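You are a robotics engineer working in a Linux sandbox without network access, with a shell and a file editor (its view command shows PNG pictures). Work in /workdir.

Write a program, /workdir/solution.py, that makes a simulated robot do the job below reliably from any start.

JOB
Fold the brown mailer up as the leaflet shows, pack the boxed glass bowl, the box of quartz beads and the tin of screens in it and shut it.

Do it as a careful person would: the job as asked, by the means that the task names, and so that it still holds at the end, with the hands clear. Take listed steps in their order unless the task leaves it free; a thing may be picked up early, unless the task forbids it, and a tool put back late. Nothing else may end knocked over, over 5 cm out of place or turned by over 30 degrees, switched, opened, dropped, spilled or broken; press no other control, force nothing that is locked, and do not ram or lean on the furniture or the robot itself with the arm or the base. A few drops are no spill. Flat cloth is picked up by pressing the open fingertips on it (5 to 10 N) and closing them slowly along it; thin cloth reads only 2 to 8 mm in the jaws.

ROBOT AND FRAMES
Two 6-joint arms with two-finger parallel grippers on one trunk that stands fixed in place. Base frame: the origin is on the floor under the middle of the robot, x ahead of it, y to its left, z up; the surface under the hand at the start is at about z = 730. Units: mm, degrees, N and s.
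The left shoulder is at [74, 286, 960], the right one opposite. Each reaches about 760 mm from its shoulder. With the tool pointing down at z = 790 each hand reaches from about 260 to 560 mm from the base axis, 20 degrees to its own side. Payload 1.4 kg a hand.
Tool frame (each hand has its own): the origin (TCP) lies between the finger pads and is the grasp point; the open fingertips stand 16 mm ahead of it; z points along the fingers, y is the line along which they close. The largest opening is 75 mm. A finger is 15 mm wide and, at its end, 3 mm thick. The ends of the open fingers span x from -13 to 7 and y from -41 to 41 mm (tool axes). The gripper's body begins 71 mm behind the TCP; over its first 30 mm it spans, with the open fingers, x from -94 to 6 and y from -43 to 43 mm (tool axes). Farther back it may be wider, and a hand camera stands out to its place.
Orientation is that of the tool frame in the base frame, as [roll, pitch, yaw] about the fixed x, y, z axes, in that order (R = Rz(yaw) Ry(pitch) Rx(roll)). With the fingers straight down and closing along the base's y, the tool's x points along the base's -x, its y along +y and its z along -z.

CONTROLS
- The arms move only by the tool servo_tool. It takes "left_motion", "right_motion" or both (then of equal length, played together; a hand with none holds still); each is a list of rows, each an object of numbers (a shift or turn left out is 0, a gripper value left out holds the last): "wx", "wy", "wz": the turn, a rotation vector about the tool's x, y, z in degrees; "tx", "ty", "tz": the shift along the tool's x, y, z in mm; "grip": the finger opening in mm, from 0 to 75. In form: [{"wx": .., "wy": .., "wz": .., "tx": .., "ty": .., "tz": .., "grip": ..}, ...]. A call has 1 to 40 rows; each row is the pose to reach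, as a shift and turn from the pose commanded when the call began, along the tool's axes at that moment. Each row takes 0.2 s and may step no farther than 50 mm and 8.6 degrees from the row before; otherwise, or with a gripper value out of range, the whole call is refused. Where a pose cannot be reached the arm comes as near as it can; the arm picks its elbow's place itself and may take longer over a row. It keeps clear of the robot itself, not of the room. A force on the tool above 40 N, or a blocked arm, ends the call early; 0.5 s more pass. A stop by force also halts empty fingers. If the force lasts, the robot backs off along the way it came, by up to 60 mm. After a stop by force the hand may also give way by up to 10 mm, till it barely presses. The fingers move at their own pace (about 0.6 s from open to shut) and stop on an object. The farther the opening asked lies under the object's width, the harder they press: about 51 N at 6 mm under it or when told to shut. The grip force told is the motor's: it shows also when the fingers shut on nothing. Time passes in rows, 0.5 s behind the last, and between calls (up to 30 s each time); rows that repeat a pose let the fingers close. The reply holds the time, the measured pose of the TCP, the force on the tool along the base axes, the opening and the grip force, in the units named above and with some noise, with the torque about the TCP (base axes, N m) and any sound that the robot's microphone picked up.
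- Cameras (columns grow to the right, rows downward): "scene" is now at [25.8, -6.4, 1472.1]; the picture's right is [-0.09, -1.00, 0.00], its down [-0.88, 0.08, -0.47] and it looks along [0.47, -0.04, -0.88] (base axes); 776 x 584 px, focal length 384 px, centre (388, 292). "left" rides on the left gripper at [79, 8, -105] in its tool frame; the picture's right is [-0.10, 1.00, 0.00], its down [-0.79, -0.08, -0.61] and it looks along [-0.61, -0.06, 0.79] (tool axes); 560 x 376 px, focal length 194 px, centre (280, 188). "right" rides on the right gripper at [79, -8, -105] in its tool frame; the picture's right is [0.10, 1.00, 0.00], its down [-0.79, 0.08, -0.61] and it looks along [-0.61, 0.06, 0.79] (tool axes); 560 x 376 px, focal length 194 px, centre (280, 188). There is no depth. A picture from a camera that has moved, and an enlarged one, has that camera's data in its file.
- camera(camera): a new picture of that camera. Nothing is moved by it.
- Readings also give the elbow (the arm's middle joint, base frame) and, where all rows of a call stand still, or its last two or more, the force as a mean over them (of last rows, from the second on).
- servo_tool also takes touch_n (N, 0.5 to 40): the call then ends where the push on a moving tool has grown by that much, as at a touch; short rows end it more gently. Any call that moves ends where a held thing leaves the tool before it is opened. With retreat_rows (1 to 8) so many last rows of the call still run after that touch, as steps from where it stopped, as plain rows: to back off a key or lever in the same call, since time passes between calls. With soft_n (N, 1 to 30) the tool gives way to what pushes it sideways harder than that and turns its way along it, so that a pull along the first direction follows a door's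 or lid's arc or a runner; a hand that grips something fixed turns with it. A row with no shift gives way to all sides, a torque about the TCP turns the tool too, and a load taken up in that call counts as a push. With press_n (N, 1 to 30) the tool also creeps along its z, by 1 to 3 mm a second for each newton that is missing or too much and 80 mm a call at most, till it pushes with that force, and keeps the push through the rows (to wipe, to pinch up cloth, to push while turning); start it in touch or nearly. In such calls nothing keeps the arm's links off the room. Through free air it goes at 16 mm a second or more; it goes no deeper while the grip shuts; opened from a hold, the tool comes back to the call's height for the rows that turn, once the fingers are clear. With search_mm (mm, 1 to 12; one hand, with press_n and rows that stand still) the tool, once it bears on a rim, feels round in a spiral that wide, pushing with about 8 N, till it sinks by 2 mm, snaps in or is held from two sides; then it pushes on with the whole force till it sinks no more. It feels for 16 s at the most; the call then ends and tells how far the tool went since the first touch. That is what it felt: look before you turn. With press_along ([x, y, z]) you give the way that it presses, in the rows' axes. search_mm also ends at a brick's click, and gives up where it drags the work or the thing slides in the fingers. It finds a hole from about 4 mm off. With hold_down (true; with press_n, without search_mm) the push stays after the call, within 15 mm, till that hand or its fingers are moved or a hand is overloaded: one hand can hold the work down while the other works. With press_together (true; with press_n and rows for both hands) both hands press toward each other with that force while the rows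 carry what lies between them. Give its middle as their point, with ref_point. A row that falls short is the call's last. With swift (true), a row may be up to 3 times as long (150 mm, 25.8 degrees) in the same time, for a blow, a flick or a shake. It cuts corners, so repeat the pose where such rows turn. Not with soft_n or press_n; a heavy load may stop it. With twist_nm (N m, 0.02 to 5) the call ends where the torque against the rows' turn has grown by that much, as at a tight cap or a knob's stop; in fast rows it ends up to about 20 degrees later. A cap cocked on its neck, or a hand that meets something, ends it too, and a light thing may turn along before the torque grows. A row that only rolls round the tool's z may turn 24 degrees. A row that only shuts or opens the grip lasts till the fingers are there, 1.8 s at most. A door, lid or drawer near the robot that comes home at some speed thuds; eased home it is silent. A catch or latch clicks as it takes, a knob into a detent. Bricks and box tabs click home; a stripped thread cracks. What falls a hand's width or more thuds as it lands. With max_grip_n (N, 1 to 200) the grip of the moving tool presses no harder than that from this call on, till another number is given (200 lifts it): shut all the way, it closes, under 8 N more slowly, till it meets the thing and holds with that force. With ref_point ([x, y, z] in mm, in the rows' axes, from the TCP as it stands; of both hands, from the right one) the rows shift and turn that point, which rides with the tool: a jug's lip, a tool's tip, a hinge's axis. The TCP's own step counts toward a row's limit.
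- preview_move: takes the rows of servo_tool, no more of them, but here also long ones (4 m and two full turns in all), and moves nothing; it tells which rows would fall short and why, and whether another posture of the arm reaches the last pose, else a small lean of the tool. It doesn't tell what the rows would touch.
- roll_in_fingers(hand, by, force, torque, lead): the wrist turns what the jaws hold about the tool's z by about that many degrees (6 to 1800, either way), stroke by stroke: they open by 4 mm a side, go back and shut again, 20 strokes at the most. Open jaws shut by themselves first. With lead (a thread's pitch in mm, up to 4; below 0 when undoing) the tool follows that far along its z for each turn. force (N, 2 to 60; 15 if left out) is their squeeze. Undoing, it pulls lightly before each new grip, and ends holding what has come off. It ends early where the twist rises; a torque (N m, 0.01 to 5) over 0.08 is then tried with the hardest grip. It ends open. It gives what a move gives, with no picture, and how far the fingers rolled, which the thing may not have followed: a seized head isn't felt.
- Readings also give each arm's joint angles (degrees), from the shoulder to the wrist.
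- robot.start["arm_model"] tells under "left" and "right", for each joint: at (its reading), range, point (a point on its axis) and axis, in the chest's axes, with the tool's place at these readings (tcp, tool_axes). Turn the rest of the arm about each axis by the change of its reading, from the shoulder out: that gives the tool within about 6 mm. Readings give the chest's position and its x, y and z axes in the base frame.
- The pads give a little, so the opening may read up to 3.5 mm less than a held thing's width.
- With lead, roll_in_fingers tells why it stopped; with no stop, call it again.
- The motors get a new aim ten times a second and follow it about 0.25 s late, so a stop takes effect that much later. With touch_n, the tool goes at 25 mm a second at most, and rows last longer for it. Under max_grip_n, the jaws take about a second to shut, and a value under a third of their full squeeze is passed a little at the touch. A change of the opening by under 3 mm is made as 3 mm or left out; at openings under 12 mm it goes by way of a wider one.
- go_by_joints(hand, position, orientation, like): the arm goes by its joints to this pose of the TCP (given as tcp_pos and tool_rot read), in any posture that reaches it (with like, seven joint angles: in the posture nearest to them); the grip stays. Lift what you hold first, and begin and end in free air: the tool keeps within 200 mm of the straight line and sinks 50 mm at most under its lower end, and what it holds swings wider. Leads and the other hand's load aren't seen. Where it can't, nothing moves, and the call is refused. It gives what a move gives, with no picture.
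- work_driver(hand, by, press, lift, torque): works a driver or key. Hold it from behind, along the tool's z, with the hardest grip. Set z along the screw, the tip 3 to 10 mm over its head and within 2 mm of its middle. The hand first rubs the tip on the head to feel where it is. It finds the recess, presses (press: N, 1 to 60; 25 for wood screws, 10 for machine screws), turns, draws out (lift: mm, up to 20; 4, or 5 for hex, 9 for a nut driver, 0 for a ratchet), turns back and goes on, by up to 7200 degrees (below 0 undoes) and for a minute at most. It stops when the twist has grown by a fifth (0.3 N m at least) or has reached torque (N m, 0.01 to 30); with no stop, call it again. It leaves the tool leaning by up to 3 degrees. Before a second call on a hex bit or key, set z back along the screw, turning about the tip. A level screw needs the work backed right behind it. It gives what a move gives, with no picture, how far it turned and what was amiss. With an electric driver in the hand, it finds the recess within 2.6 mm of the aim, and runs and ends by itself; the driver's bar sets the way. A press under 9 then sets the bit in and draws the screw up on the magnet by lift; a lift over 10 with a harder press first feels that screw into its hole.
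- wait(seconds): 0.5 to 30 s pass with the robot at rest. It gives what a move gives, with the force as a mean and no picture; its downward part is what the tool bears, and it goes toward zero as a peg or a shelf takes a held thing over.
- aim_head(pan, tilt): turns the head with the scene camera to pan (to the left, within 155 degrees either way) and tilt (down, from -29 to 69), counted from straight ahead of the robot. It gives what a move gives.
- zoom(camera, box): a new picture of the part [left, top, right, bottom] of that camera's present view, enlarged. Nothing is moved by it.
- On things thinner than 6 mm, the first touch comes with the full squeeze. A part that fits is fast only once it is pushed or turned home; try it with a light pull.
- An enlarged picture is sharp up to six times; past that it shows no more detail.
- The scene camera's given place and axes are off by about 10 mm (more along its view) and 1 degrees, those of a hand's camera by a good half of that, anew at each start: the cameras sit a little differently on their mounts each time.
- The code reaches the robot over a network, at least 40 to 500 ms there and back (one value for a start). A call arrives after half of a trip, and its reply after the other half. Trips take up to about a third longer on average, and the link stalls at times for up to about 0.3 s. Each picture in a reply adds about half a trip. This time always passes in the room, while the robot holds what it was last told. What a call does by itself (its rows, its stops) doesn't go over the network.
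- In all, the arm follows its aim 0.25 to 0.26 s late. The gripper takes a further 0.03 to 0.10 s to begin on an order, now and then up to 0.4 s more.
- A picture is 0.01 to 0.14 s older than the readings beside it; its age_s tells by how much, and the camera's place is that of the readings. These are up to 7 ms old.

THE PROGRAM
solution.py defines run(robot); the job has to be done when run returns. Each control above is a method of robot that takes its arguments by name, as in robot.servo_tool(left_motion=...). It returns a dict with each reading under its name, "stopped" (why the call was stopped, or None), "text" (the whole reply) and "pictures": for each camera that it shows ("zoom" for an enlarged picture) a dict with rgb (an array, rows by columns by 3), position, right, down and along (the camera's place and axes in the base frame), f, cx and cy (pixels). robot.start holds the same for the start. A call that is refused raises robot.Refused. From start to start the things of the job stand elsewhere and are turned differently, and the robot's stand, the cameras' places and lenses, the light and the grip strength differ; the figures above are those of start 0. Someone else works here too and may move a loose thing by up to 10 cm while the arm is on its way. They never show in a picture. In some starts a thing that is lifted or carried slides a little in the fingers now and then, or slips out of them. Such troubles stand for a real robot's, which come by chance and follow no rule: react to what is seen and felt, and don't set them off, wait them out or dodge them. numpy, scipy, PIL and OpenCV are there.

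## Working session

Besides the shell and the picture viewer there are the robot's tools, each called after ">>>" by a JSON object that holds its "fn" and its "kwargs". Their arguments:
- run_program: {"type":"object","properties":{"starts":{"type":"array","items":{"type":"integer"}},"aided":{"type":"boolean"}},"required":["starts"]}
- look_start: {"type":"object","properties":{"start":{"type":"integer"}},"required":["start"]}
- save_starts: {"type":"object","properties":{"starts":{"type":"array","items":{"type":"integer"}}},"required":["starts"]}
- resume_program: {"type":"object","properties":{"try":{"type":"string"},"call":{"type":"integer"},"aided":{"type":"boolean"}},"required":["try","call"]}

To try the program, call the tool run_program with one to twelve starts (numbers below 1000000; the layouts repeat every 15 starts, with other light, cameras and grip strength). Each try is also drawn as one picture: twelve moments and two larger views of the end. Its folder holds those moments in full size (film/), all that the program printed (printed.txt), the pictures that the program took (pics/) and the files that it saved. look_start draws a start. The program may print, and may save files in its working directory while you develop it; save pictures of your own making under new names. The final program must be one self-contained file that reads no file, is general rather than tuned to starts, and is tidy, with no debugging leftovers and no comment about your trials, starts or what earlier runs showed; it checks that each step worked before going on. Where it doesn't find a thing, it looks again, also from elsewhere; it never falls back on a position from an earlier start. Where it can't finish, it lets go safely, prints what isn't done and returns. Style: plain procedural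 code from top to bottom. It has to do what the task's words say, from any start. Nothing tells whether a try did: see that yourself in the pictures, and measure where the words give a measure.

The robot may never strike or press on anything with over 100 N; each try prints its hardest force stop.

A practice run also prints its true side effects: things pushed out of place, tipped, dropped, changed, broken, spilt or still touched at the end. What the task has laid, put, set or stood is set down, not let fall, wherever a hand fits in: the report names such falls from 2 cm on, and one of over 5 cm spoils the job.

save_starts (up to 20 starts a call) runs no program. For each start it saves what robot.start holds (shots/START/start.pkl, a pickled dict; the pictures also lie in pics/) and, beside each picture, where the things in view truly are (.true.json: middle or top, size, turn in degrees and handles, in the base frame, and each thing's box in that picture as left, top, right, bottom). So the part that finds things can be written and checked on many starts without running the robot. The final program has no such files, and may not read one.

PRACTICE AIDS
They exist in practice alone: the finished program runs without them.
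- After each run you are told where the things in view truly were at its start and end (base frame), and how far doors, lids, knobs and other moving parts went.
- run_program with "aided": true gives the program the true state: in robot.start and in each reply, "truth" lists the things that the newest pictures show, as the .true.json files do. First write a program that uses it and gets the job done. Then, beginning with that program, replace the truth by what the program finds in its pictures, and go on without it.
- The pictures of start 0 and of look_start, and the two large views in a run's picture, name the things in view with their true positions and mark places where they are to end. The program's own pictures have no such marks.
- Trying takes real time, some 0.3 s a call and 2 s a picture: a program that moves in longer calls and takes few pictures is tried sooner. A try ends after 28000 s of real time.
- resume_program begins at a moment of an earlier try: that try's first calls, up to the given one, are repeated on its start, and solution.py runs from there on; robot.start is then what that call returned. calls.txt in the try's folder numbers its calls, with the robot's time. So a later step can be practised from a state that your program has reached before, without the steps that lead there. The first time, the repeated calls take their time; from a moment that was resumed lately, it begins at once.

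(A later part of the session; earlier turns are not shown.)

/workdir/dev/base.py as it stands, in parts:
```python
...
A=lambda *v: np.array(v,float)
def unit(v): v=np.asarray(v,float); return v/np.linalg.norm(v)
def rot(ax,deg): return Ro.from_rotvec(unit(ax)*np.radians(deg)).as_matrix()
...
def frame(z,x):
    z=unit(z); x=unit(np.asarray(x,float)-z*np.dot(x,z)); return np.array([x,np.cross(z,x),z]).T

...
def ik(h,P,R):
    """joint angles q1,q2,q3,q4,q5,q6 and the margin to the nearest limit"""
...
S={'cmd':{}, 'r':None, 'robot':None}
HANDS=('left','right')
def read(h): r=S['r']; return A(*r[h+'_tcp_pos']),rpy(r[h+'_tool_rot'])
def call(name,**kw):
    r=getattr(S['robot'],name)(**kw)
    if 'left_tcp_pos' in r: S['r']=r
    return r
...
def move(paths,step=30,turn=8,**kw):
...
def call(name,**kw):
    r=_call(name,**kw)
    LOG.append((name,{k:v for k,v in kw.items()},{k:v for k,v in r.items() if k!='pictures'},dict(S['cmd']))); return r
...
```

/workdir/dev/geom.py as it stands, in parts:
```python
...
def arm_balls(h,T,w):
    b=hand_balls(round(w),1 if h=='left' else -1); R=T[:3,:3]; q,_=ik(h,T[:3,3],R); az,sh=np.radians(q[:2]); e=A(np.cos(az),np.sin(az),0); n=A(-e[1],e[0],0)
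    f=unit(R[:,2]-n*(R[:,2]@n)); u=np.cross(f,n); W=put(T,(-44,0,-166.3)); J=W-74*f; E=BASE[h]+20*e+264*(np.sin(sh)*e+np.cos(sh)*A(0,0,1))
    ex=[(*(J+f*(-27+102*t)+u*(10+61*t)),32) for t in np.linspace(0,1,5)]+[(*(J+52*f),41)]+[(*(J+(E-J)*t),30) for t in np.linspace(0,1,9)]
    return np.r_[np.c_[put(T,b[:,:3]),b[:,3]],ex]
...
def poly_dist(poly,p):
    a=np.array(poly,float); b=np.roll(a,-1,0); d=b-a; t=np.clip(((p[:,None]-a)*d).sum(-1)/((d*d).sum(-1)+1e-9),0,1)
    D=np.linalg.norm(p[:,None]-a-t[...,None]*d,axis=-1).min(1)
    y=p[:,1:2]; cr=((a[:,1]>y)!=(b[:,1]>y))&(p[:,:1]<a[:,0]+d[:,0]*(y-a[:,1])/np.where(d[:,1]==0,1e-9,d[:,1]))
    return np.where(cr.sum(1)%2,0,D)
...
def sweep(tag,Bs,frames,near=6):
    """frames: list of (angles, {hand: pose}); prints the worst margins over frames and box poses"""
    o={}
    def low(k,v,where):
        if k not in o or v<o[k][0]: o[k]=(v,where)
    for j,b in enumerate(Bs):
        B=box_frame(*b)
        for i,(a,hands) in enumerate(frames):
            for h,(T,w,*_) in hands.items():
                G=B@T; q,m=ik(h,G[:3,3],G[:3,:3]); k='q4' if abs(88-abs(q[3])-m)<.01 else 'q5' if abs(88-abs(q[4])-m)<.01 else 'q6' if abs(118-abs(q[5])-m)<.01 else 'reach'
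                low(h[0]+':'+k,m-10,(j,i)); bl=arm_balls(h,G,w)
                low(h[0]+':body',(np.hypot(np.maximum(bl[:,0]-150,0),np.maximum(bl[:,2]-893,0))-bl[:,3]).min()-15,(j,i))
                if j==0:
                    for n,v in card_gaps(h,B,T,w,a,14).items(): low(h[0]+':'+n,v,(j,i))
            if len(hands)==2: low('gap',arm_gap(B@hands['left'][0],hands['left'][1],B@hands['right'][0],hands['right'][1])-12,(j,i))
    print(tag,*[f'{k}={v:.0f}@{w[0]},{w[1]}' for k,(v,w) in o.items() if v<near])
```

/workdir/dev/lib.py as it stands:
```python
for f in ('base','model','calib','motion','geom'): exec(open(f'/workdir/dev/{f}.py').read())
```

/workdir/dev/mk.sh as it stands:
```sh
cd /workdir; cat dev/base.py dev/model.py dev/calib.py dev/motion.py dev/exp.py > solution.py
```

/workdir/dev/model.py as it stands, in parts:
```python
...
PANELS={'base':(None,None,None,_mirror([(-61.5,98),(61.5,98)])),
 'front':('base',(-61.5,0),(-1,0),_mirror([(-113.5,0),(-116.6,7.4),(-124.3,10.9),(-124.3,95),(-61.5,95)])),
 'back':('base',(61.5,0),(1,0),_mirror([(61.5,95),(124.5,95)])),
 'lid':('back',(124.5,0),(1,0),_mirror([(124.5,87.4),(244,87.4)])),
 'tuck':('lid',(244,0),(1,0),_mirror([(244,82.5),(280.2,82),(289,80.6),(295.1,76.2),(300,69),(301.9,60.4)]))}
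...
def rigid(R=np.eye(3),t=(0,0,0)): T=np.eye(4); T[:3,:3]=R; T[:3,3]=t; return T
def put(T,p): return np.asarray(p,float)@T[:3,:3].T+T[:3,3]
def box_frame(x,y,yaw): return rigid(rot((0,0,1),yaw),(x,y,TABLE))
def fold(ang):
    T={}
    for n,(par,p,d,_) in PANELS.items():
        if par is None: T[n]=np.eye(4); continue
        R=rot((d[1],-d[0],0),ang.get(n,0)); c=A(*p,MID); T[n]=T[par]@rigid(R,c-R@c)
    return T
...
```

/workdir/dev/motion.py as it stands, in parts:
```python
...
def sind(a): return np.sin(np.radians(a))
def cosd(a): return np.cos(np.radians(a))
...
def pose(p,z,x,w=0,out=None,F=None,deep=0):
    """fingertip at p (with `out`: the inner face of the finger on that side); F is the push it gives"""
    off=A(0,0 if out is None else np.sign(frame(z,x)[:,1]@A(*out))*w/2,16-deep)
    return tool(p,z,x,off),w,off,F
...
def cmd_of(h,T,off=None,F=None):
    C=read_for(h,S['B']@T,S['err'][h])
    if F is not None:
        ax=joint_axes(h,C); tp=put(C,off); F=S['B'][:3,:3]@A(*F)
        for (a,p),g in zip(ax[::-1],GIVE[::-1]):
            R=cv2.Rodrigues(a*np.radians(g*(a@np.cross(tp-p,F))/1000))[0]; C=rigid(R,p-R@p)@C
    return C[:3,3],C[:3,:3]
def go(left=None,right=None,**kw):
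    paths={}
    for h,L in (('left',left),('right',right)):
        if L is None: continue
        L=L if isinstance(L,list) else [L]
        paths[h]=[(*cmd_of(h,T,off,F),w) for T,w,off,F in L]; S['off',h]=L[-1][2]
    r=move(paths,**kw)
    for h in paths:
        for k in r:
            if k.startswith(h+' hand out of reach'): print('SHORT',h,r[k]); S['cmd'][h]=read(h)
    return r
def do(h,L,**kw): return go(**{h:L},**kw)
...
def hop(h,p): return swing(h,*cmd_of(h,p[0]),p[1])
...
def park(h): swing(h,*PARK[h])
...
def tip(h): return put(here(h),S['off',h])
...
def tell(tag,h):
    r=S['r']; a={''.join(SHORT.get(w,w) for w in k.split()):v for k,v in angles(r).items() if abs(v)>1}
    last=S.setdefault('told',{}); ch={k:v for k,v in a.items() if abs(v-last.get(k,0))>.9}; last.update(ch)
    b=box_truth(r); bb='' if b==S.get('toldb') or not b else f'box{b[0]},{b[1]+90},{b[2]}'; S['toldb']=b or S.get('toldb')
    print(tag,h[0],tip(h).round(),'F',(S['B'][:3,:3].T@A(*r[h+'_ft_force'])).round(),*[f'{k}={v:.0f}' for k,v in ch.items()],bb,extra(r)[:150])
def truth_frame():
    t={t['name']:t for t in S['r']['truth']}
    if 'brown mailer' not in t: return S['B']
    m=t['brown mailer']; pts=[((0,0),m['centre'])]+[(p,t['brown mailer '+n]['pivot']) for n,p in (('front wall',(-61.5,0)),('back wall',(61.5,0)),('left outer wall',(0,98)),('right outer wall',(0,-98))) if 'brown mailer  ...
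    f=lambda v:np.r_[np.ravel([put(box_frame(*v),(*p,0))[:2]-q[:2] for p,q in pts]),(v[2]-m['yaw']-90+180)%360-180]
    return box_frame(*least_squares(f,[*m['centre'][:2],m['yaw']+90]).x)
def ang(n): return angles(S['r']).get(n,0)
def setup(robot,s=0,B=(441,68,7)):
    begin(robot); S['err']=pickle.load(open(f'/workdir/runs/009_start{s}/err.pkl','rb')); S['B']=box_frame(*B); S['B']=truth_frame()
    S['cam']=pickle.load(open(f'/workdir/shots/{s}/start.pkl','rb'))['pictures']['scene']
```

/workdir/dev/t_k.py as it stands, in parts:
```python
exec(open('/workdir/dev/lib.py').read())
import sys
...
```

View /tmp/a.png

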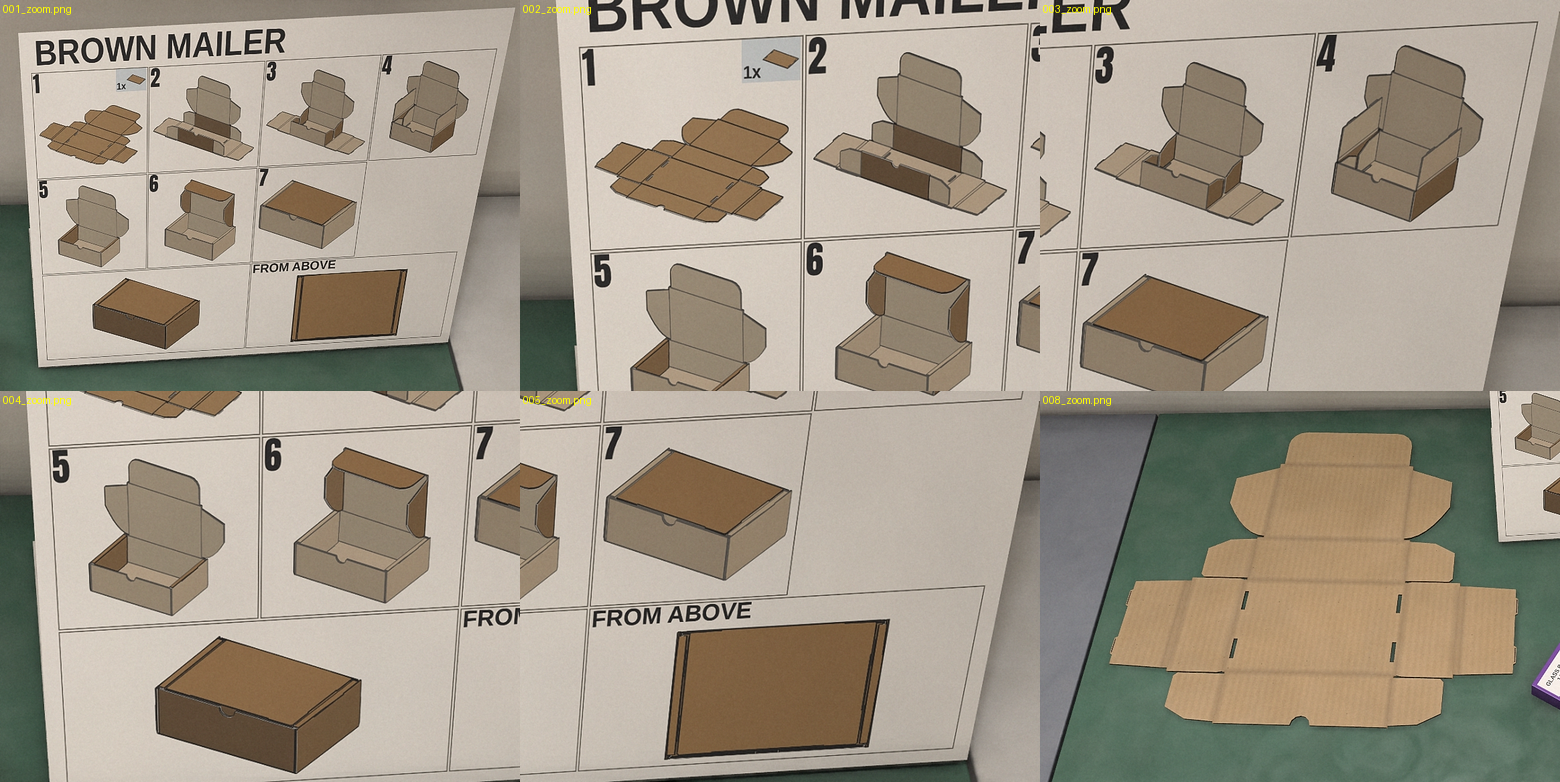

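```bash
cd /workdir; cat > dev/opt.py <<'EOF'
# offline orientation search (not part of the solution)
exec(open('/workdir/dev/lib.py').read())
def lp(p,az,tilt,spin,w=0,out=None,F=None,deep=0):
    """the hand stands toward az from the tip, tilted so far from the vertical; spin is where its camera points"""
    R=rot((-sind(az),cosd(az),0),tilt); return pose(p,R@A(0,0,-1),R@A(cosd(spin),sind(spin),0),w,out,F,deep)
BS=[(345,110,5),(345,190,18),(410,110,18),(410,190,8)]
_inv={}
def panels_of(a):
    k=tuple(sorted(a.items()))
    if k not in _inv: _inv[k]=[(n,np.linalg.inv(F),np.array(PANELS[n][3])) for n,F in fold(a).items()]
    return _inv[k]
def margins(frames,Bs=BS,skip=14,free=()):
    o={}
    def low(k,v,i):
        if k not in o or v<o[k][0]: o[k]=(v,i)
    for i,(a,hands) in enumerate(frames):
        for j,b in enumerate(Bs):
            B=box_frame(*b); bl={}
            for h,(T,w,off,*_) in hands.items():
                G=B@T; q,m=ik(h,G[:3,3],G[:3,:3]); k='q4' if abs(88-abs(q[3])-m)<.01 else 'q5' if abs(88-abs(q[4])-m)<.01 else 'q6' if abs(118-abs(q[5])-m)<.01 else 'reach'
                low(h[0]+':'+k,m-4,(i,j)); c=bl[h]=arm_balls(h,G,w)
                low(h[0]+':body',(np.hypot(np.maximum(c[:,0]-150,0),np.maximum(c[:,2]-893,0))-c[:,3]).min()-12,(i,j))
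                P=put(np.linalg.inv(B),c[:,:3]); k=np.linalg.norm(P-put(T,off),axis=1)>skip
                if j: k[:-15]=False
                P,r=P[k],c[k,3]; far=np.clip(np.linalg.norm(P-put(T,off),axis=1)/50,.25,1)
                low(h[0]+':table',((P[:,2]-r)/far).min(),(i,j))
                for n,I,poly in panels_of(a):
                    if (h[0]+':'+n) in free: continue
                    q=P@I[:3,:3].T+I[:3,3]; dz=np.maximum(abs(q[:,2]-1.5)-1.5,0); s=(dz-r<25)&((q[:,:2]>poly.min(0)-r[:,None]-25)&(q[:,:2]<poly.max(0)+r[:,None]+25)).all(1)
                    if s.any(): low(h[0]+':'+n,((np.hypot(poly_dist(poly,q[s,:2]),dz[s])-r[s])/far[s]).min(),(i,j))
            if len(bl)==2:
                x,y=[c[c[:,3]>6.5] for c in bl.values()]; low('gap',(cdist(x[:,:3],y[:,:3])-x[:,3:]-y[:,3]).min()-12,(i,j))
    return o
def report(tag,frames,near=12,**kw):
    o=margins(frames,**kw); print(tag,*[f'{k}={v:.0f}@{w[0]},{w[1]}' for k,(v,w) in sorted(o.items(),key=lambda t:t[1]) if v<near])
def search(tag,make,x0,sig,pull=.5,gens=25,pop=16,seed=0,cap=15,**kw):
    rng=np.random.default_rng(seed); x0,sig=A(*x0),A(*sig); m=x0.copy(); s=sig.copy()
    def f(x):
        v=np.array([v for v,_ in margins(make(*x),**kw).values()]+[cap]); return 3*np.log(np.exp(-v/3).sum())+pull*(((x-x0)/(sig+1e-9))**2).mean()
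    best=(f(m),m)
    for g in range(gens):
        X=m+s*rng.standard_normal((pop,len(m))); X[0]=best[1]; c=np.array([f(x) for x in X]); E=X[np.argsort(c)[:pop//4]]
        if c.min()<best[0]: best=(c.min(),E[0])
        s=.75*s+.25*np.sqrt(((E-m)**2).mean(0)); m=E.mean(0)
    report(f'{tag} {best[1].round().astype(int).tolist()}',make(*best[1]),**kw); return best[1]
def on(panel,a,p,d=0):
    """a point of the flat blank where the fold takes it, d off its outer face"""
    return put(fold(a)[panel],(p[0],p[1],-d))
EOF
cat > /tmp/t.py <<'EOF'
exec(open('/workdir/dev/opt.py').read())
t0=time.time()
for top in (120,135):
  def mk(az,t,sp,y,az2,t2,sp2,t3,az3):
    F=[]
    for a in (0,45,90,top):
        A_={'back':a}; k=a/top
        F.append((A_,{'right':lp((-25,max(y,-75),3),az,t,sp),'left':lp(on('wingL',A_,(230-min(a,45)/4,115),3),az2+(az3-az2)*k,t2+(t3-t2)*k,sp2)}))
    return F
  search(f'back{top}',mk,(-120,45,-120,-65,90,35,90,35,90),(25,10,50,8,15,8,10,8,15),free=('l:wingL','l:table'),Bs=[(345,110,10),(345,190,25),(380,110,25),(380,190,20)])
print(time.time()-t0)
EOF
python3 /tmp/t.py
cat > dev/exp.py <<'EOF'
def lp(p,az,tilt,spin,w=0,out=None,F=None,deep=0):
    R=rot((-sind(az),cosd(az),0),tilt); return pose(p,R@A(0,0,-1),R@A(cosd(spin),sind(spin),0),w,out,F,deep)
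def where(B): return A(*B[:2,3],np.degrees(np.arctan2(B[1,0],B[0,0])))
def drag(goal,N):
    D=lambda z,F=None:lp((20,0,z),0,0,170,75,F=F)
    a=where(S['B']); hop('left',D(50)); go(left=[D(10),D(3,(0,0,-N))],step=8); tell('press','left')
    path=[]
    for t in np.linspace(0,1,12)[1:]:
        S['B']=box_frame(*(a+(A(*goal)-a)*t)); T,w,off,F=D(3,(0,0,-N)); path.append((*cmd_of('left',T,off,F),w))
    move({'left':path},step=8); tell('moved','left'); go(left=[D(8),D(40)]); tell('up','left'); S['B']=truth_frame(); print(goal,where(S['B']))
def run(robot):
    setup(robot); park('right')
    drag((380,150,20),3); drag((400,100,10),6); drag((370,150,22),10)
EOF
sh dev/mk.sh
```

```text
back120 [-126, 47, -59, -75, 99, 26, 86, 40, 86]
back135 [-124, 53, -57, -72, 87, 22, 80, 37, 97] r:wingR=6@3,0 r:base=10@0,0 r:body=11@0,0
54.84500980377197
```

>>> {"fn": "run_program", "kwargs": {"starts": [0], "aided": true}}

```text
start 0: the program ran to its end; ended at 32 s after 13 calls; force stops 0; side effects: none; picture: runs/032_start0/film.png
truly, at the start (base frame, mm): brown mailer middle [441.0, 68.0, 731.0], turned -83.0 degrees; boxed glass bowl middle [322.0, -175.0, 742.0], turned 13.0 degrees; brown mailer inside top [445.0, 68.0, 733.0], turned -83.0 degrees; box of quartz beads middle [299.0, -296.0, 739.0], turned -43.0 degrees; tin of screens middle [421.0, -313.0, 739.0], turned -63.0 degrees; brown mailer front wall middle [349.0, 57.0, 731.0], turned to 0.0 degrees (shut 90.0, open 0.0); brown mailer right front ear middle [364.0, -65.0, 731.0], turned to -0.0 degrees (shut 90.0, open 0.0); brown mailer left front ear middle [336.0, 178.0, 731.0], turned to -0.0 degrees (shut 90.0, open 0.0); brown mailer right inner wall middle [464.0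, -130.0, 731.0], turned to 0.0 degrees (shut 90.0, open 0.0); brown mailer right wall top middle [460.0, -96.0, 731.0], turned to 0.0 degrees (shut 90.0, open 0.0); brown mailer right outer wall middle [456.0, -62.0, 731.0], turned to 0.0 degrees (shut 90.0, open 0.0); brown mailer left outer wall middle [426.0, 197.0, 731.0], turned to 0.0 degrees (shut 90.0, open 0.0); brown mailer left wall top middle [422.0, 231.0, 731.0], turned to 0.0 degrees (shut 90.0, open 0.0); mailer leaflet middle [649.0, -285.0, 863.0], turned -90.0 degrees; brown mailer back wall middle [534.0, 78.0, 731.0], turned to -0.0 degrees (shut 90.0, open 0.0); brown mailer left inner wall middle [418.0, 265.0, 731.0], turned to 0.0 degrees (shut 90.0, open 0.0)
truly, at the end (base frame, mm): brown mailer middle [385.0, 129.0, 732.0], turned -82.0 degrees; boxed glass bowl middle [322.0, -175.0, 742.0], turned 13.0 degrees; brown mailer inside top [389.0, 129.0, 733.0], turned -82.0 degrees; box of quartz beads middle [299.0, -296.0, 739.0], turned -43.0 degrees; tin of screens middle [421.0, -313.0, 739.0], turned -63.0 degrees; brown mailer back wall middle [477.0, 142.0, 732.0], turned to 0.0 degrees (shut 90.0, open 0.0); brown mailer front wall middle [294.0, 115.0, 732.0], turned to 0.1 degrees (shut 90.0, open 0.0); brown mailer left outer wall middle [366.0, 257.0, 732.0], turned to 0.0 degrees (shut 90.0, open 0.0); brown mailer left back ear middle [458.0, 263.0, 732.0], turned to 0.2 degrees (shut 90.0, open 0.0); brown mailer left front ear middle [277.0, 236.0, 732.0], turned to 0.0 degrees (shut 90.0, open 0.0); brown mailer left wall top middle [361.0, 292.0, 732.0], turned to 0.0 degrees (shut 90.0, open 0.0); brown mailer right outer wall middle [404.0, 0.0, 732.0], turned to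 0.0 degrees (shut 90.0, open 0.0); brown mailer left inner wall middle [356.0, 326.0, 732.0], turned to 0.0 degrees (shut 90.0, open 0.0); brown mailer right back ear middle [494.0, 21.0, 732.0], turned to 0.0 degrees (shut 90.0, open 0.0); brown mailer right front ear middle [313.0, -6.0, 732.0], turned to 0.0 degrees (shut 90.0, open 0.0); brown mailer lid middle [568.0, 156.0, 732.0], turned to -0.0 degrees (shut 90.0, open 0.0)
truly, parts that move: brown mailer front wall turns from 90 (shut) to 0 (open) degrees: 0 at the start, 0 to 0.1 on the way, 0.1 at the end; brown mailer right front ear turns from 90 (shut) to 0 (open) degrees: -0 at the start, -0 to -0 on the way, 0 at the end; brown mailer left front ear turns from 90 (shut) to 0 (open) degrees: -0 at the start, -0 to -0 on the way, 0 at the end; brown mailer right inner wall turns from 90 (shut) to 0 (open) degrees: 0 at the start, 0 to 0 on the way, 0 at the end; brown mailer right wall top turns from 90 (shut) to 0 (open) degrees: 0 at the start, 0 to 0 on the way, 0 at the end; brown mailer right outer wall turns from 90 (shut) to 0 (open) degrees: 0 at the start, 0 to 0.1 on the way, 0 at the end; brown mailer left outer wall turns from 90 (shut) to 0 (open) degrees: 0 at the start, 0 to 0.3 on the way, 0 at the end; brown mailer left wall top turns from 90 (shut) to 0 (open) degrees: 0 at the start, 0 to 0 on the way, 0 at the end
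press l [22.  1.  3.] F [-6.  4.  3.] box[441, 68, 731],7,0 
moved l [ 32. -16.   4.] F [ 3. -6.  9.] box[396, 119, 731],8,0 
up l [17. -1. 39.] F [ 0. -0. -2.] box[392, 121, 732],8,0 
(380, 150, 20) [392.2 121.4   7.9]
press l [20.  1.  2.] F [ 5. -4. 10.] box[392, 121, 731],8,0 
moved l [15. 10.  3.] F [-4.  5.  9.] box[394, 114, 731],8,0 
up l [20.  2. 38.] F [ 1. -1. -2.] box[395, 112, 732],8,0 
(400, 100, 10) [394.6 112.4   8.3]
press l [20.  0.  1.] F [-4.  3. 10.] box[395, 112, 731],8,0 
moved l [ 36. -26.   4.] F [ 2. -7. 14.] box[389, 125, 731],8,0 
up l [18. -1. 39.] F [-0. -1. -2.] box[385, 129, 732],8,0 
(370, 150, 22) [385.2 128.8   8.4]
```

```bash
cd /workdir; cat > dev/exp.py <<'EOF'
def lp(p,az,tilt,spin,w=0,out=None,F=None,deep=0):
    R=rot((-sind(az),cosd(az),0),tilt); return pose(p,R@A(0,0,-1),R@A(cosd(spin),sind(spin),0),w,out,F,deep)
def where(B): return A(*B[:2,3],np.degrees(np.arctan2(B[1,0],B[0,0])))
def both(f): return {h:f(s) for h,s in (('left',1),('right',-1))}
def drag(goal,N,mu):
    D=lambda s,z,F=None:lp((-20,s*130,z),0,0,180-s*20,0,F=F)
    a=where(S['B']); hop('left',D(1,50)); hop('right',D(-1,50)); go(**both(lambda s:[D(s,10),D(s,3,(0,0,-N))]),step=8); tell('press','left'); tell('press','right')
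    paths={h:[] for h in HANDS}; B0,B1=S['B'],box_frame(*goal)
    for t in np.linspace(0,1,12):
        S['B']=box_frame(*(a+(A(*goal)-a)*t))
        for h,s in (('left',1),('right',-1)):
            v=S['B'][:3,:3].T@unit(put(B1,(-20,s*130,0))-put(B0,(-20,s*130,0)))
            T,w,off,F=D(s,3,v*N*mu+(0,0,-N)); paths[h].append((*cmd_of(h,T,off,F),w))
    move(paths,step=8); tell('moved','left'); tell('moved','right'); go(**both(lambda s:[D(s,3,(0,0,-N/2)),D(s,8),D(s,40)]),step=5); S['B']=truth_frame(); print(goal,where(S['B']))
def run(robot):
    setup(robot)
    drag((380,150,25),3,.7); drag((400,100,0),6,.7); drag((370,150,22),10,.7); drag((400,100,0),4,.7)
EOF
sh dev/mk.sh
```

```text
(no output)
```

>>> {"fn": "run_program", "kwargs": {"starts": [0], "aided": true}}

```text
start 0: the program ran to its end; ended at 55 s after 20 calls; force stops 0; side effects: none; picture: runs/033_start0/film.png
truly, at the start (base frame, mm): brown mailer middle [441.0, 68.0, 731.0], turned -83.0 degrees; boxed glass bowl middle [322.0, -175.0, 742.0], turned 13.0 degrees; brown mailer inside top [445.0, 68.0, 733.0], turned -83.0 degrees; box of quartz beads middle [299.0, -296.0, 739.0], turned -43.0 degrees; tin of screens middle [421.0, -313.0, 739.0], turned -63.0 degrees; brown mailer front wall middle [349.0, 57.0, 731.0], turned to 0.0 degrees (shut 90.0, open 0.0); brown mailer right front ear middle [364.0, -65.0, 731.0], turned to -0.0 degrees (shut 90.0, open 0.0); brown mailer left front ear middle [336.0, 178.0, 731.0], turned to -0.0 degrees (shut 90.0, open 0.0); brown mailer right inner wall middle [464.0, -130.0, 731.0], turned to 0.0 degrees (shut 90.0, open 0.0); brown mailer right wall top middle [460.0, -96.0, 731.0], turned to 0.0 degrees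 (shut 90.0, open 0.0); brown mailer right outer wall middle [456.0, -62.0, 731.0], turned to 0.0 degrees (shut 90.0, open 0.0); brown mailer left outer wall middle [426.0, 197.0, 731.0], turned to 0.0 degrees (shut 90.0, open 0.0); brown mailer left wall top middle [422.0, 231.0, 731.0], turned to 0.0 degrees (shut 90.0, open 0.0); mailer leaflet middle [649.0, -285.0, 863.0], turned -90.0 degrees; brown mailer back wall middle [534.0, 78.0, 731.0], turned to -0.0 degrees (shut 90.0, open 0.0); brown mailer left inner wall middle [418.0, 265.0, 731.0], turned to 0.0 degrees (shut 90.0, open 0.0)
truly, at the end (base frame, mm): brown mailer middle [392.0, 109.0, 732.0], turned -85.0 degrees; boxed glass bowl middle [322.0, -175.0, 742.0], turned 13.0 degrees; brown mailer inside top [396.0, 109.0, 733.0], turned -85.0 degrees; box of quartz beads middle [299.0, -296.0, 739.0], turned -43.0 degrees; tin of screens middle [421.0, -313.0, 739.0], turned -63.0 degrees; brown mailer left outer wall middle [381.0, 238.0, 732.0], turned to 0.0 degrees (shut 90.0, open 0.0); brown mailer right outer wall middle [404.0, -21.0, 732.0], turned to -0.0 degrees (shut 90.0, open 0.0); brown mailer right wall top middle [407.0, -55.0, 732.0], turned to 0.4 degrees (shut 90.0, open 0.0); brown mailer left wall top middle [378.0, 273.0, 732.0], turned to 0.5 degrees (shut 90.0, open 0.0); brown mailer right front ear middle [312.0, -21.0, 732.0], turned to 0.1 degrees (shut 90.0, open 0.0); brown mailer right inner wall middle [410.0, -89.0, 732.0], turned to 0.0 degrees (shut 90.0, open 0.0); brown mailer left inner wall middle [375.0, 307.0, 732.0], turned to -0.0 degrees (shut 90.0, open 0.0); brown mailer left front ear middle [290.0, 223.0, 732.0], turned to 0.1 degrees (shut 90.0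, open 0.0); brown mailer left back ear middle [473.0, 239.0, 732.0], turned to 0.1 degrees (shut 90.0, open 0.0); brown mailer right back ear middle [494.0, -5.0, 732.0], turned to 0.1 degrees (shut 90.0, open 0.0); brown mailer front wall middle [300.0, 101.0, 732.0], turned to 0.1 degrees (shut 90.0, open 0.0)
truly, parts that move: brown mailer front wall turns from 90 (shut) to 0 (open) degrees: 0 at the start, 0 to 0.1 on the way, 0.1 at the end; brown mailer right front ear turns from 90 (shut) to 0 (open) degrees: -0 at the start, -0 to 0.1 on the way, 0.1 at the end; brown mailer left front ear turns from 90 (shut) to 0 (open) degrees: -0 at the start, -0 to 0.1 on the way, 0.1 at the end; brown mailer right inner wall turns from 90 (shut) to 0 (open) degrees: 0 at the start, 0 to 0 on the way, 0 at the end; brown mailer right wall top turns from 90 (shut) to 0 (open) degrees: 0 at the start, 0 to 0.4 on the way, 0.4 at the end; brown mailer right outer wall turns from 90 (shut) to 0 (open) degrees: 0 at the start, 0 to 0 on the way, -0 at the end; brown mailer left outer wall turns from 90 (shut) to 0 (open) degrees: 0 at the start, 0 to 0 on the way, 0 at the end; brown mailer left wall top turns from 90 (shut) to 0 (open) degrees: 0 at the start, 0 to 0.5 on the way, 0.5 at the end
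press l [-19. 130.   3.] F [-4.  2.  2.] box[441, 68, 731],7,0 
press r [ -20. -131.    2.] F [3. 2. 3.]  
moved l [-16. 126.   3.] F [ 3. -5.  6.] box[385, 134, 731],20,0 
moved r [ -19. -125.    2.] F [7. 1. 3.]  
(380, 150, 25) [385.  133.7  19.7]
press l [-19. 129.   2.] F [ 2. -1.  6.]  
press r [ -21. -131.    2.] F [-8. -2.  6.]  
moved l [-10. 127.   3.] F [-5.  2.  4.] box[398, 104, 731],2,0 
moved r [ -20. -132.    1.] F [ 6.  6. 11.]  
(400, 100, 0) [397.9 103.9   2.3]
press l [-18. 129.   2.] F [ 1. -1. 13.]  
press r [ -19. -132.    1.] F [ 0.  1. 13.]  
moved l [-20. 137.   2.] F [ 6. -6. 12.] box[371, 153, 731],21,0 
moved r [ -15. -121.    1.] F [-2. -2.  9.]  
(370, 150, 22) [370.6 152.6  21.2]
press l [-19. 130.   3.] F [-3.  2.  4.]  
press r [ -20. -130.    2.] F [6. 3. 4.]  
moved l [-15. 128.   3.] F [-6.  2.  4.] box[392, 109, 731],5,0 
moved r [ -19. -130.    2.] F [5. 6. 7.]  
(400, 100, 0) [392.3 109.1   4.9]
```

```bash
cd /workdir
cat >> dev/motion.py <<'EOF'
def lp(p,az,tilt,spin,w=0,out=None,F=None,deep=0,edge=0):
    """the hand stands toward az from the tip, tilted so far from the vertical; spin is where its camera points"""
    R=rot((-sind(az),cosd(az),0),tilt); R=frame(R@A(0,0,-1),R@A(cosd(spin),sind(spin),0))
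    off=A(edge,0 if out is None else np.sign(R[:,1]@A(*out))*w/2,16-deep)
    return rigid(R,A(*p)-R@off),w,off,F
def on(panel,a,p,d=0):
    """a point of the flat blank where the fold takes it, d off its outer face"""
    return put(fold(a)[panel],(p[0],p[1],-d))
def where(B): return A(*B[:2,3],np.degrees(np.arctan2(B[1,0],B[0,0])))
def both(f): return {h:f(s) for h,s in (('left',1),('right',-1))}
def ramp(t,*pairs): return np.interp(t,pairs[0::2],pairs[1::2])
def drag(goal,N=8,mu=.7):
    D=lambda s,z,F=None:lp((-20,s*130,z),0,0,180-s*20,0,F=F)
    a=where(S['B']); hop('left',D(1,50)); hop('right',D(-1,50)); go(**both(lambda s:[D(s,10),D(s,3,(0,0,-N))]),step=8)
    paths={h:[] for h in HANDS}; B0,B1=S['B'],box_frame(*goal)
    for t in np.linspace(0,1,12):
        S['B']=box_frame(*(a+(A(*goal)-a)*t))
        for h,s in (('left',1),('right',-1)):
            v=S['B'][:3,:3].T@unit(put(B1,(-20,s*130,0))-put(B0,(-20,s*130,0)))
            T,w,off,F=D(s,3,v*N*mu+(0,0,-N)); paths[h].append((*cmd_of(h,T,off,F),w))
    move(paths,step=8); go(**both(lambda s:[D(s,3,(0,0,-N/2)),D(s,8),D(s,50)]),step=5); S['B']=truth_frame(); print(goal,where(S['B']))
def hold(h,p,az,tilt,spin,N=18,w=0):
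    H=lambda z,F=None:lp((*p,z),az,tilt,spin,w,F=F)
    hop(h,H(60)); do(h,[H(14),H(5)]); do(h,H(5,(0,0,-N)),step=5); S['held',h]=H
def unhold(h,z=60):
    H=S['held',h]; do(h,[H(5),H(10)],step=5); do(h,H(z))
EOF
python3 - <<'EOF'
s=open('/workdir/dev/opt.py').read(); a=s.index('def lp'); b=s.index('BS=['); s=s[:a]+s[b:s.index('def on(')]; open('/workdir/dev/opt.py','w').write(s)
EOF
cat > dev/exp.py <<'EOF'
def back_wall():
    hold('right',(-25,-70),-124,50,-57); tell('hold','right')
    n=A(-.945,-.326,0)
    def W(a,gap=0,up=0,F=None):
        p=on('wingL',{'back':a},(225,121),-1.5)-n*(2.5+gap)+(0,0,up-1.5-ramp(a,45,0,90,12))
        return lp(p,ramp(a,0,75,135,90),ramp(a,0,25,135,38),ramp(a,0,109,60,90),F=F,edge=7)
    hop('left',W(0,5,50)); go(left=[W(0,5,8),W(0,5,0,(0,0,-4))]); go(left=W(0,F=n*7+(0,0,-3)),step=5); tell('touch','left')
    F=lambda a:n*ramp(a,10,7,30,4,60,2,135,1.3)+(0,0,ramp(a,0,0,8,1.7,45,1,90,0,135,-1.3))
    go(left=[W(a,F=F(a)) for a in (2,4,8)],step=2); tell(8,'left')
    for A0 in (20,40,60,80,100,120,135):
        go(left=[W(a,F=F(a)) for a in (A0-10,A0-5,A0)],step=8); tell(A0,'left')
    call('wait',seconds=10); tell('w','left'); call('camera',camera='scene')
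    go(left=[W(a) for a in range(130,60,-10)]); tell('back','left')
    go(left=W(70,20,40)); tell('off','left'); call('camera',camera='scene')
def run(robot):
    setup(robot); drag((370,140,18)); back_wall()
EOF
sh dev/mk.sh
```

```text
(no output)
```

>>> {"fn": "run_program", "kwargs": {"starts": [0], "aided": true}}

```text
start 0: the program ran to its end; ended at 72 s after 24 calls; force stops 0; side effects: spares mailer is still touched; picture: runs/034_start0/film.png
truly, at the start (base frame, mm): brown mailer middle [441.0, 68.0, 731.0], turned -83.0 degrees; boxed glass bowl middle [322.0, -175.0, 742.0], turned 13.0 degrees; brown mailer inside top [445.0, 68.0, 733.0], turned -83.0 degrees; box of quartz beads middle [299.0, -296.0, 739.0], turned -43.0 degrees; tin of screens middle [421.0, -313.0, 739.0], turned -63.0 degrees; brown mailer front wall middle [349.0, 57.0, 731.0], turned to 0.0 degrees (shut 90.0, open 0.0); brown mailer right front ear middle [364.0, -65.0, 731.0], turned to -0.0 degrees (shut 90.0, open 0.0); brown mailer left front ear middle [336.0, 178.0, 731.0], turned to -0.0 degrees (shut 90.0, open 0.0); brown mailer right inner wall middle [464.0, -130.0, 731.0], turned to 0.0 degrees (shut 90.0, open 0.0); brown mailer right wall top middle [460.0, -96.0, 731.0], turned to 0.0 degrees (shut 90.0, open 0.0); brown mailer right outer wall middle [456.0, -62.0, 731.0], turned to 0.0 degrees (shut 90.0, open 0.0); brown mailer left outer wall middle [426.0, 197.0, 731.0], turned to 0.0 degrees (shut 90.0, open 0.0); brown mailer left wall top middle [422.0, 231.0, 731.0], turned to 0.0 degrees (shut 90.0, open 0.0); mailer leaflet middle [649.0, -285.0, 863.0], turned -90.0 degrees; brown mailer back wall middle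 [534.0, 78.0, 731.0], turned to -0.0 degrees (shut 90.0, open 0.0); brown mailer left inner wall middle [418.0, 265.0, 731.0], turned to 0.0 degrees (shut 90.0, open 0.0)
truly, at the end (base frame, mm): brown mailer middle [373.0, 136.0, 731.0], turned -73.0 degrees; boxed glass bowl middle [322.0, -175.0, 742.0], turned 13.0 degrees; brown mailer inside top [377.0, 137.0, 733.0], turned -73.0 degrees; box of quartz beads middle [299.0, -296.0, 739.0], turned -43.0 degrees; tin of screens middle [421.0, -313.0, 739.0], turned -63.0 degrees; brown mailer right outer wall middle [411.0, 12.0, 732.0], turned to 0.0 degrees (shut 90.0, open 0.0); brown mailer right front ear middle [321.0, -7.0, 732.0], turned to 0.0 degrees (shut 90.0, open 0.0); brown mailer right wall top middle [421.0, -22.0, 732.0], turned to 0.3 degrees (shut 90.0, open 0.0); brown mailer front wall middle [285.0, 110.0, 732.0], turned to 0.1 degrees (shut 90.0, open 0.0); brown mailer right inner wall middle [431.0, -55.0, 732.0], turned to -0.0 degrees (shut 90.0, open 0.0); brown mailer right back ear middle [496.0, 45.0, 732.0], turned to 0.0 degrees (shut 90.0, open 0.0); brown mailer back wall middle [463.0, 163.0, 732.0], turned to -0.0 degrees (shut 90.0, open 0.0); brown mailer left back ear middle [426.0, 280.0, 732.0], turned to 0.0 degrees (shut 90.0, open 0.0); brown mailer left lid wing middle [519.0, 295.0, 732.0], turned to -0.0 degrees (shut 90.0, open 0.0); brown mailer left front ear middle [250.0, 227.0, 732.0], turned to 0.1 degrees (shut 90.0, open 0.0); brown mailer left outer wall middle [336.0, 261.0, 732.0], turned to 0.0 degrees (shut 90.0, open 0.0)
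truly, parts that move: brown mailer front wall turns from 90 (shut) to 0 (open) degrees: 0 at the start, 0 to 0.1 on the way, 0.1 at the end; brown mailer right front ear turns from 90 (shut) to 0 (open) degrees: -0 at the start, -0 to -0 on the way, 0 at the end; brown mailer left front ear turns from 90 (shut) to 0 (open) degrees: -0 at the start, -0 to 0.1 on the way, 0.1 at the end; brown mailer right inner wall turns from 90 (shut) to 0 (open) degrees: 0 at the start, 0 to 0 on the way, -0 at the end; brown mailer right wall top turns from 90 (shut) to 0 (open) degrees: 0 at the start, 0 to 0.3 on the way, 0.3 at the end; brown mailer right outer wall turns from 90 (shut) to 0 (open) degrees: 0 at the start, 0 to 0 on the way, 0 at the end; brown mailer left outer wall turns from 90 (shut) to 0 (open) degrees: 0 at the start, 0 to 0 on the way, 0 at the end; brown mailer left wall top turns from 90 (shut) to 0 (open) degrees: 0 at the start, 0 to 0.5 on the way, 0.5 at the end
(370, 140, 18) [372.5 135.   16.9]
hold r [-31. -74.  -1.] F [-8. -5. 24.] box[373, 135, 731],17,0 
SHORT left row 2 (row 2: joint 4 at its end (1 is at the shoulder); short by 11.0 mm and 0.0 degrees)
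touch l [204. 118.   3.] F [-2.  4.  5.] box[373, 136, 731],17,0 
8 l [194. 112.  26.] F [-2.  0. -2.]  
20 l [192. 115.  58.] F [-8.  0.  1.]  
40 l [174. 118. 106.] F [ 7. -0. -0.]  
60 l [136. 120. 138.] F [ 3.  1. -1.]  
80 l [ 85. 122. 151.] F [ 6. -0. -1.]  
100 l [ 29. 122. 149.] F [ 5. -0.  0.]  
120 l [-24. 125. 128.] F [4. 1. 0.]  
135 l [-58. 124. 103.] F [4. 0. 0.]  
w l [-59. 124. 103.] F [ 2. -0. -1.]  
back l [118. 121. 148.] F [-6.  0. -1.]  
off l [137. 128. 189.] F [-6.  0. -1.]
```

```bash
cd /workdir; cat > /tmp/t.py <<'EOF'
exec(open('/workdir/dev/opt.py').read())
for b in [(345,110,10),(372,135,17),(345,190,25),(380,110,25),(400,190,20)]:
    o=[]
    for az,t,sp in ((75,25,109),(90,25,109),(110,25,109),(130,25,109),(130,35,109),(180,10,109),(180,20,109)):
        G=box_frame(*b)@lp((232,121,0),az,t,sp,edge=7)[0]; q,m=ik('left',G[:3,3],G[:3,:3]); o.append(f'{q[3]:.0f}/{m:.0f}')
    print(b,o)
for r in (400,450,480,500,520,540): print(r,[ (ik('left',A(60+r,300,746),frame((0,0,-1),x))[0][3].round()) for x in ((-1,0,0),(0,1,0))])
EOF
python3 /tmp/t.py
```

```text
(345, 110, 10) ['72/4', '53/19', '34/38', '21/53', '5/63', '43/28', '23/48']
(372, 135, 17) ['74/2', '53/17', '35/36', '21/51', '5/64', '44/24', '25/45']
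(345, 190, 25) ['58/23', '44/38', '28/57', '15/61', '-0/61', '34/47', '16/66']
(380, 110, 25) ['57/17', '42/31', '26/49', '16/61', '-2/68', '42/30', '24/49']
(400, 190, 20) ['83/-12', '68/3', '43/22', '28/37', '12/54', '50/14', '28/35']
400 [np.float64(44.0), np.float64(37.0)]
450 [np.float64(56.0), np.float64(46.0)]
480 [np.float64(67.0), np.float64(53.0)]
500 [np.float64(79.0), np.float64(58.0)]
520 [np.float64(79.0), np.float64(66.0)]
540 [np.float64(79.0), np.float64(79.0)]
```

```bash
cd /workdir; sed -i 's/ramp(a,0,75,135,90)/ramp(a,0,110,45,90)/' dev/exp.py
python3 - <<'EOF'
s=open('/workdir/dev/motion.py').read()
s=s.replace("""    r=move(paths,**kw)
    for h in paths:
        for k in r:""","""        m=min((ik(h,P,R)[::-1] for P,R,_ in paths[h]),key=lambda t:t[0])
        if m[0]<3: print('MARGIN',h,round(m[0]),m[1].round())
    r=move(paths,**kw)
    for h in paths:
        for k in r:""")
open('/workdir/dev/motion.py','w').write(s)
EOF
sh dev/mk.sh
```

```text
(no output)
```

>>> {"fn": "run_program", "kwargs": {"starts": [0], "aided": true}}

```text
start 0: the program ran to its end; ended at 71 s after 24 calls; force stops 0; side effects: spares mailer is still touched; picture: runs/035_start0/film.png
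truly, at the start (base frame, mm): brown mailer middle [441.0, 68.0, 731.0], turned -83.0 degrees; boxed glass bowl middle [322.0, -175.0, 742.0], turned 13.0 degrees; brown mailer inside top [445.0, 68.0, 733.0], turned -83.0 degrees; box of quartz beads middle [299.0, -296.0, 739.0], turned -43.0 degrees; tin of screens middle [421.0, -313.0, 739.0], turned -63.0 degrees; brown mailer front wall middle [349.0, 57.0, 731.0], turned to 0.0 degrees (shut 90.0, open 0.0); brown mailer right front ear middle [364.0, -65.0, 731.0], turned to -0.0 degrees (shut 90.0, open 0.0); brown mailer left front ear middle [336.0, 178.0, 731.0], turned to -0.0 degrees (shut 90.0, open 0.0); brown mailer right inner wall middle [464.0, -130.0, 731.0], turned to 0.0 degrees (shut 90.0, open 0.0); brown mailer right wall top middle [460.0, -96.0, 731.0], turned to 0.0 degrees (shut 90.0, open 0.0); brown mailer right outer wall middle [456.0, -62.0, 731.0], turned to 0.0 degrees (shut 90.0, open 0.0); brown mailer left outer wall middle [426.0, 197.0, 731.0], turned to 0.0 degrees (shut 90.0, open 0.0); brown mailer left wall top middle [422.0, 231.0, 731.0], turned to 0.0 degrees (shut 90.0, open 0.0); mailer leaflet middle [649.0, -285.0, 863.0], turned -90.0 degrees; brown mailer back wall middle [534.0, 78.0, 731.0], turned to -0.0 degrees (shut 90.0, open 0.0); brown mailer left inner wall middle [418.0, 265.0, 731.0], turned to 0.0 degrees (shut 90.0, open 0.0)
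truly, at the end (base frame, mm): brown mailer middle [373.0, 137.0, 731.0], turned -73.0 degrees; boxed glass bowl middle [322.0, -175.0, 742.0], turned 13.0 degrees; brown mailer inside top [377.0, 138.0, 733.0], turned -73.0 degrees; box of quartz beads middle [299.0, -296.0, 739.0], turned -43.0 degrees; tin of screens middle [421.0, -313.0, 739.0], turned -63.0 degrees; brown mailer right outer wall middle [411.0, 13.0, 732.0], turned to 0.0 degrees (shut 90.0, open 0.0); brown mailer right front ear middle [321.0, -7.0, 732.0], turned to 0.0 degrees (shut 90.0, open 0.0); brown mailer right wall top middle [421.0, -21.0, 732.0], turned to 0.2 degrees (shut 90.0, open 0.0); brown mailer front wall middle [284.0, 110.0, 732.0], turned to 0.1 degrees (shut 90.0, open 0.0); brown mailer right inner wall middle [431.0, -54.0, 732.0], turned to -0.0 degrees (shut 90.0, open 0.0); brown mailer right back ear middle [496.0, 47.0, 732.0], turned to 0.0 degrees (shut 90.0, open 0.0); brown mailer back wall middle [462.0, 164.0, 732.0], turned to 0.0 degrees (shut 90.0, open 0.0); brown mailer left back ear middle [425.0, 281.0, 732.0], turned to 0.1 degrees (shut 90.0, open 0.0); brown mailer left lid wing middle [518.0, 297.0, 732.0], turned to 1.3 degrees (shut 90.0, open 0.0); brown mailer left front ear middle [250.0, 227.0, 732.0], turned to 0.1 degrees (shut 90.0, open 0.0); brown mailer left outer wall middle [335.0, 261.0, 732.0], turned to 0.1 degrees (shut 90.0, open 0.0)
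truly, parts that move: brown mailer front wall turns from 90 (shut) to 0 (open) degrees: 0 at the start, 0 to 0.1 on the way, 0.1 at the end; brown mailer right front ear turns from 90 (shut) to 0 (open) degrees: -0 at the start, -0 to -0 on the way, 0 at the end; brown mailer left front ear turns from 90 (shut) to 0 (open) degrees: -0 at the start, -0 to 0.1 on the way, 0.1 at the end; brown mailer right inner wall turns from 90 (shut) to 0 (open) degrees: 0 at the start, 0 to 0 on the way, -0 at the end; brown mailer right wall top turns from 90 (shut) to 0 (open) degrees: 0 at the start, 0 to 0.2 on the way, 0.2 at the end; brown mailer right outer wall turns from 90 (shut) to 0 (open) degrees: 0 at the start, 0 to 0 on the way, 0 at the end; brown mailer left outer wall turns from 90 (shut) to 0 (open) degrees: 0 at the start, 0 to 0.1 on the way, 0.1 at the end; brown mailer left wall top turns from 90 (shut) to 0 (open) degrees: 0 at the start, 0 to 0.6 on the way, 0.5 at the end
(370, 140, 18) [372.2 136.   16.9]
hold r [-30. -75.  -1.] F [-9. -5. 25.] box[373, 136, 731],17,0 
touch l [223. 121.  -2.] F [1. 5. 5.]  
8 l [193. 112.  19.] F [-0. -1. -3.] Llidw=1  
20 l [193. 115.  54.] F [ 8. -1. -1.] box[373, 137, 731],17,0 
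40 l [174. 118. 105.] F [-5. -1. -2.]  
60 l [135. 120. 138.] F [ 6. -1.  1.]  
80 l [ 84. 121. 150.] F [ 5.  0. -1.]  
100 l [ 29. 121. 149.] F [4. 0. 0.]  
120 l [-25. 124. 127.] F [ 4.  1. -1.]  
135 l [-59. 124. 102.] F [3. 1. 1.]  
w l [-59. 123. 103.] F [-1.  1.  1.]  
back l [117. 121. 147.] F [-5. -1. -0.]  
off l [136. 128. 189.] F [-5. -1. -1.]
```

```bash
cd /workdir; cat > dev/exp.py <<'EOF'
def run(robot):
    setup(robot); drag((370,140,18))
    hold('right',(-25,-70),-124,50,-57)
    n=A(-.945,-.326,0)
    for az,tilt,spin,edge,N in ((110,25,109,7,7),(110,12,109,7,7),(110,25,109,7,10),(110,25,19,7,7),(110,12,109,7,10)):
        def W(a,gap=0,up=0,F=None):
            p=on('wingL',{'back':a},(225,121),-1.5)-n*(2.5+gap)+(0,0,up-1.5)
            return lp(p,az,tilt,spin if spin>50 else 199,F=F,edge=edge)
        S['B']=truth_frame()
        hop('left',W(0,6,30)); go(left=[W(0,6,8),W(0,6,0,(0,0,-4))]); p0=tip('left'); go(left=W(0,F=n*N+(0,0,-3)),step=5); o=[]; print(az,tilt,spin,N,p0,tip('left'))
        if az==110 and N==7 and spin==109: call('camera',camera='left')
        for a in (0,.7,1.4,2,3,4,6,8):
            go(left=W(a,F=n*N+(0,0,min(a*.2,1.7))),step=2); p=tip('left'); o.append(f"{p[0]:.0f},{p[2]:.1f}:{ang('back wall'):.1f}/{ang('left lid wing'):.1f}")
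            if p[0]<212: break
        print(*o); go(left=W(a,10)); go(left=W(0,10,40))
EOF
sh dev/mk.sh
```

```text
(no output)
```

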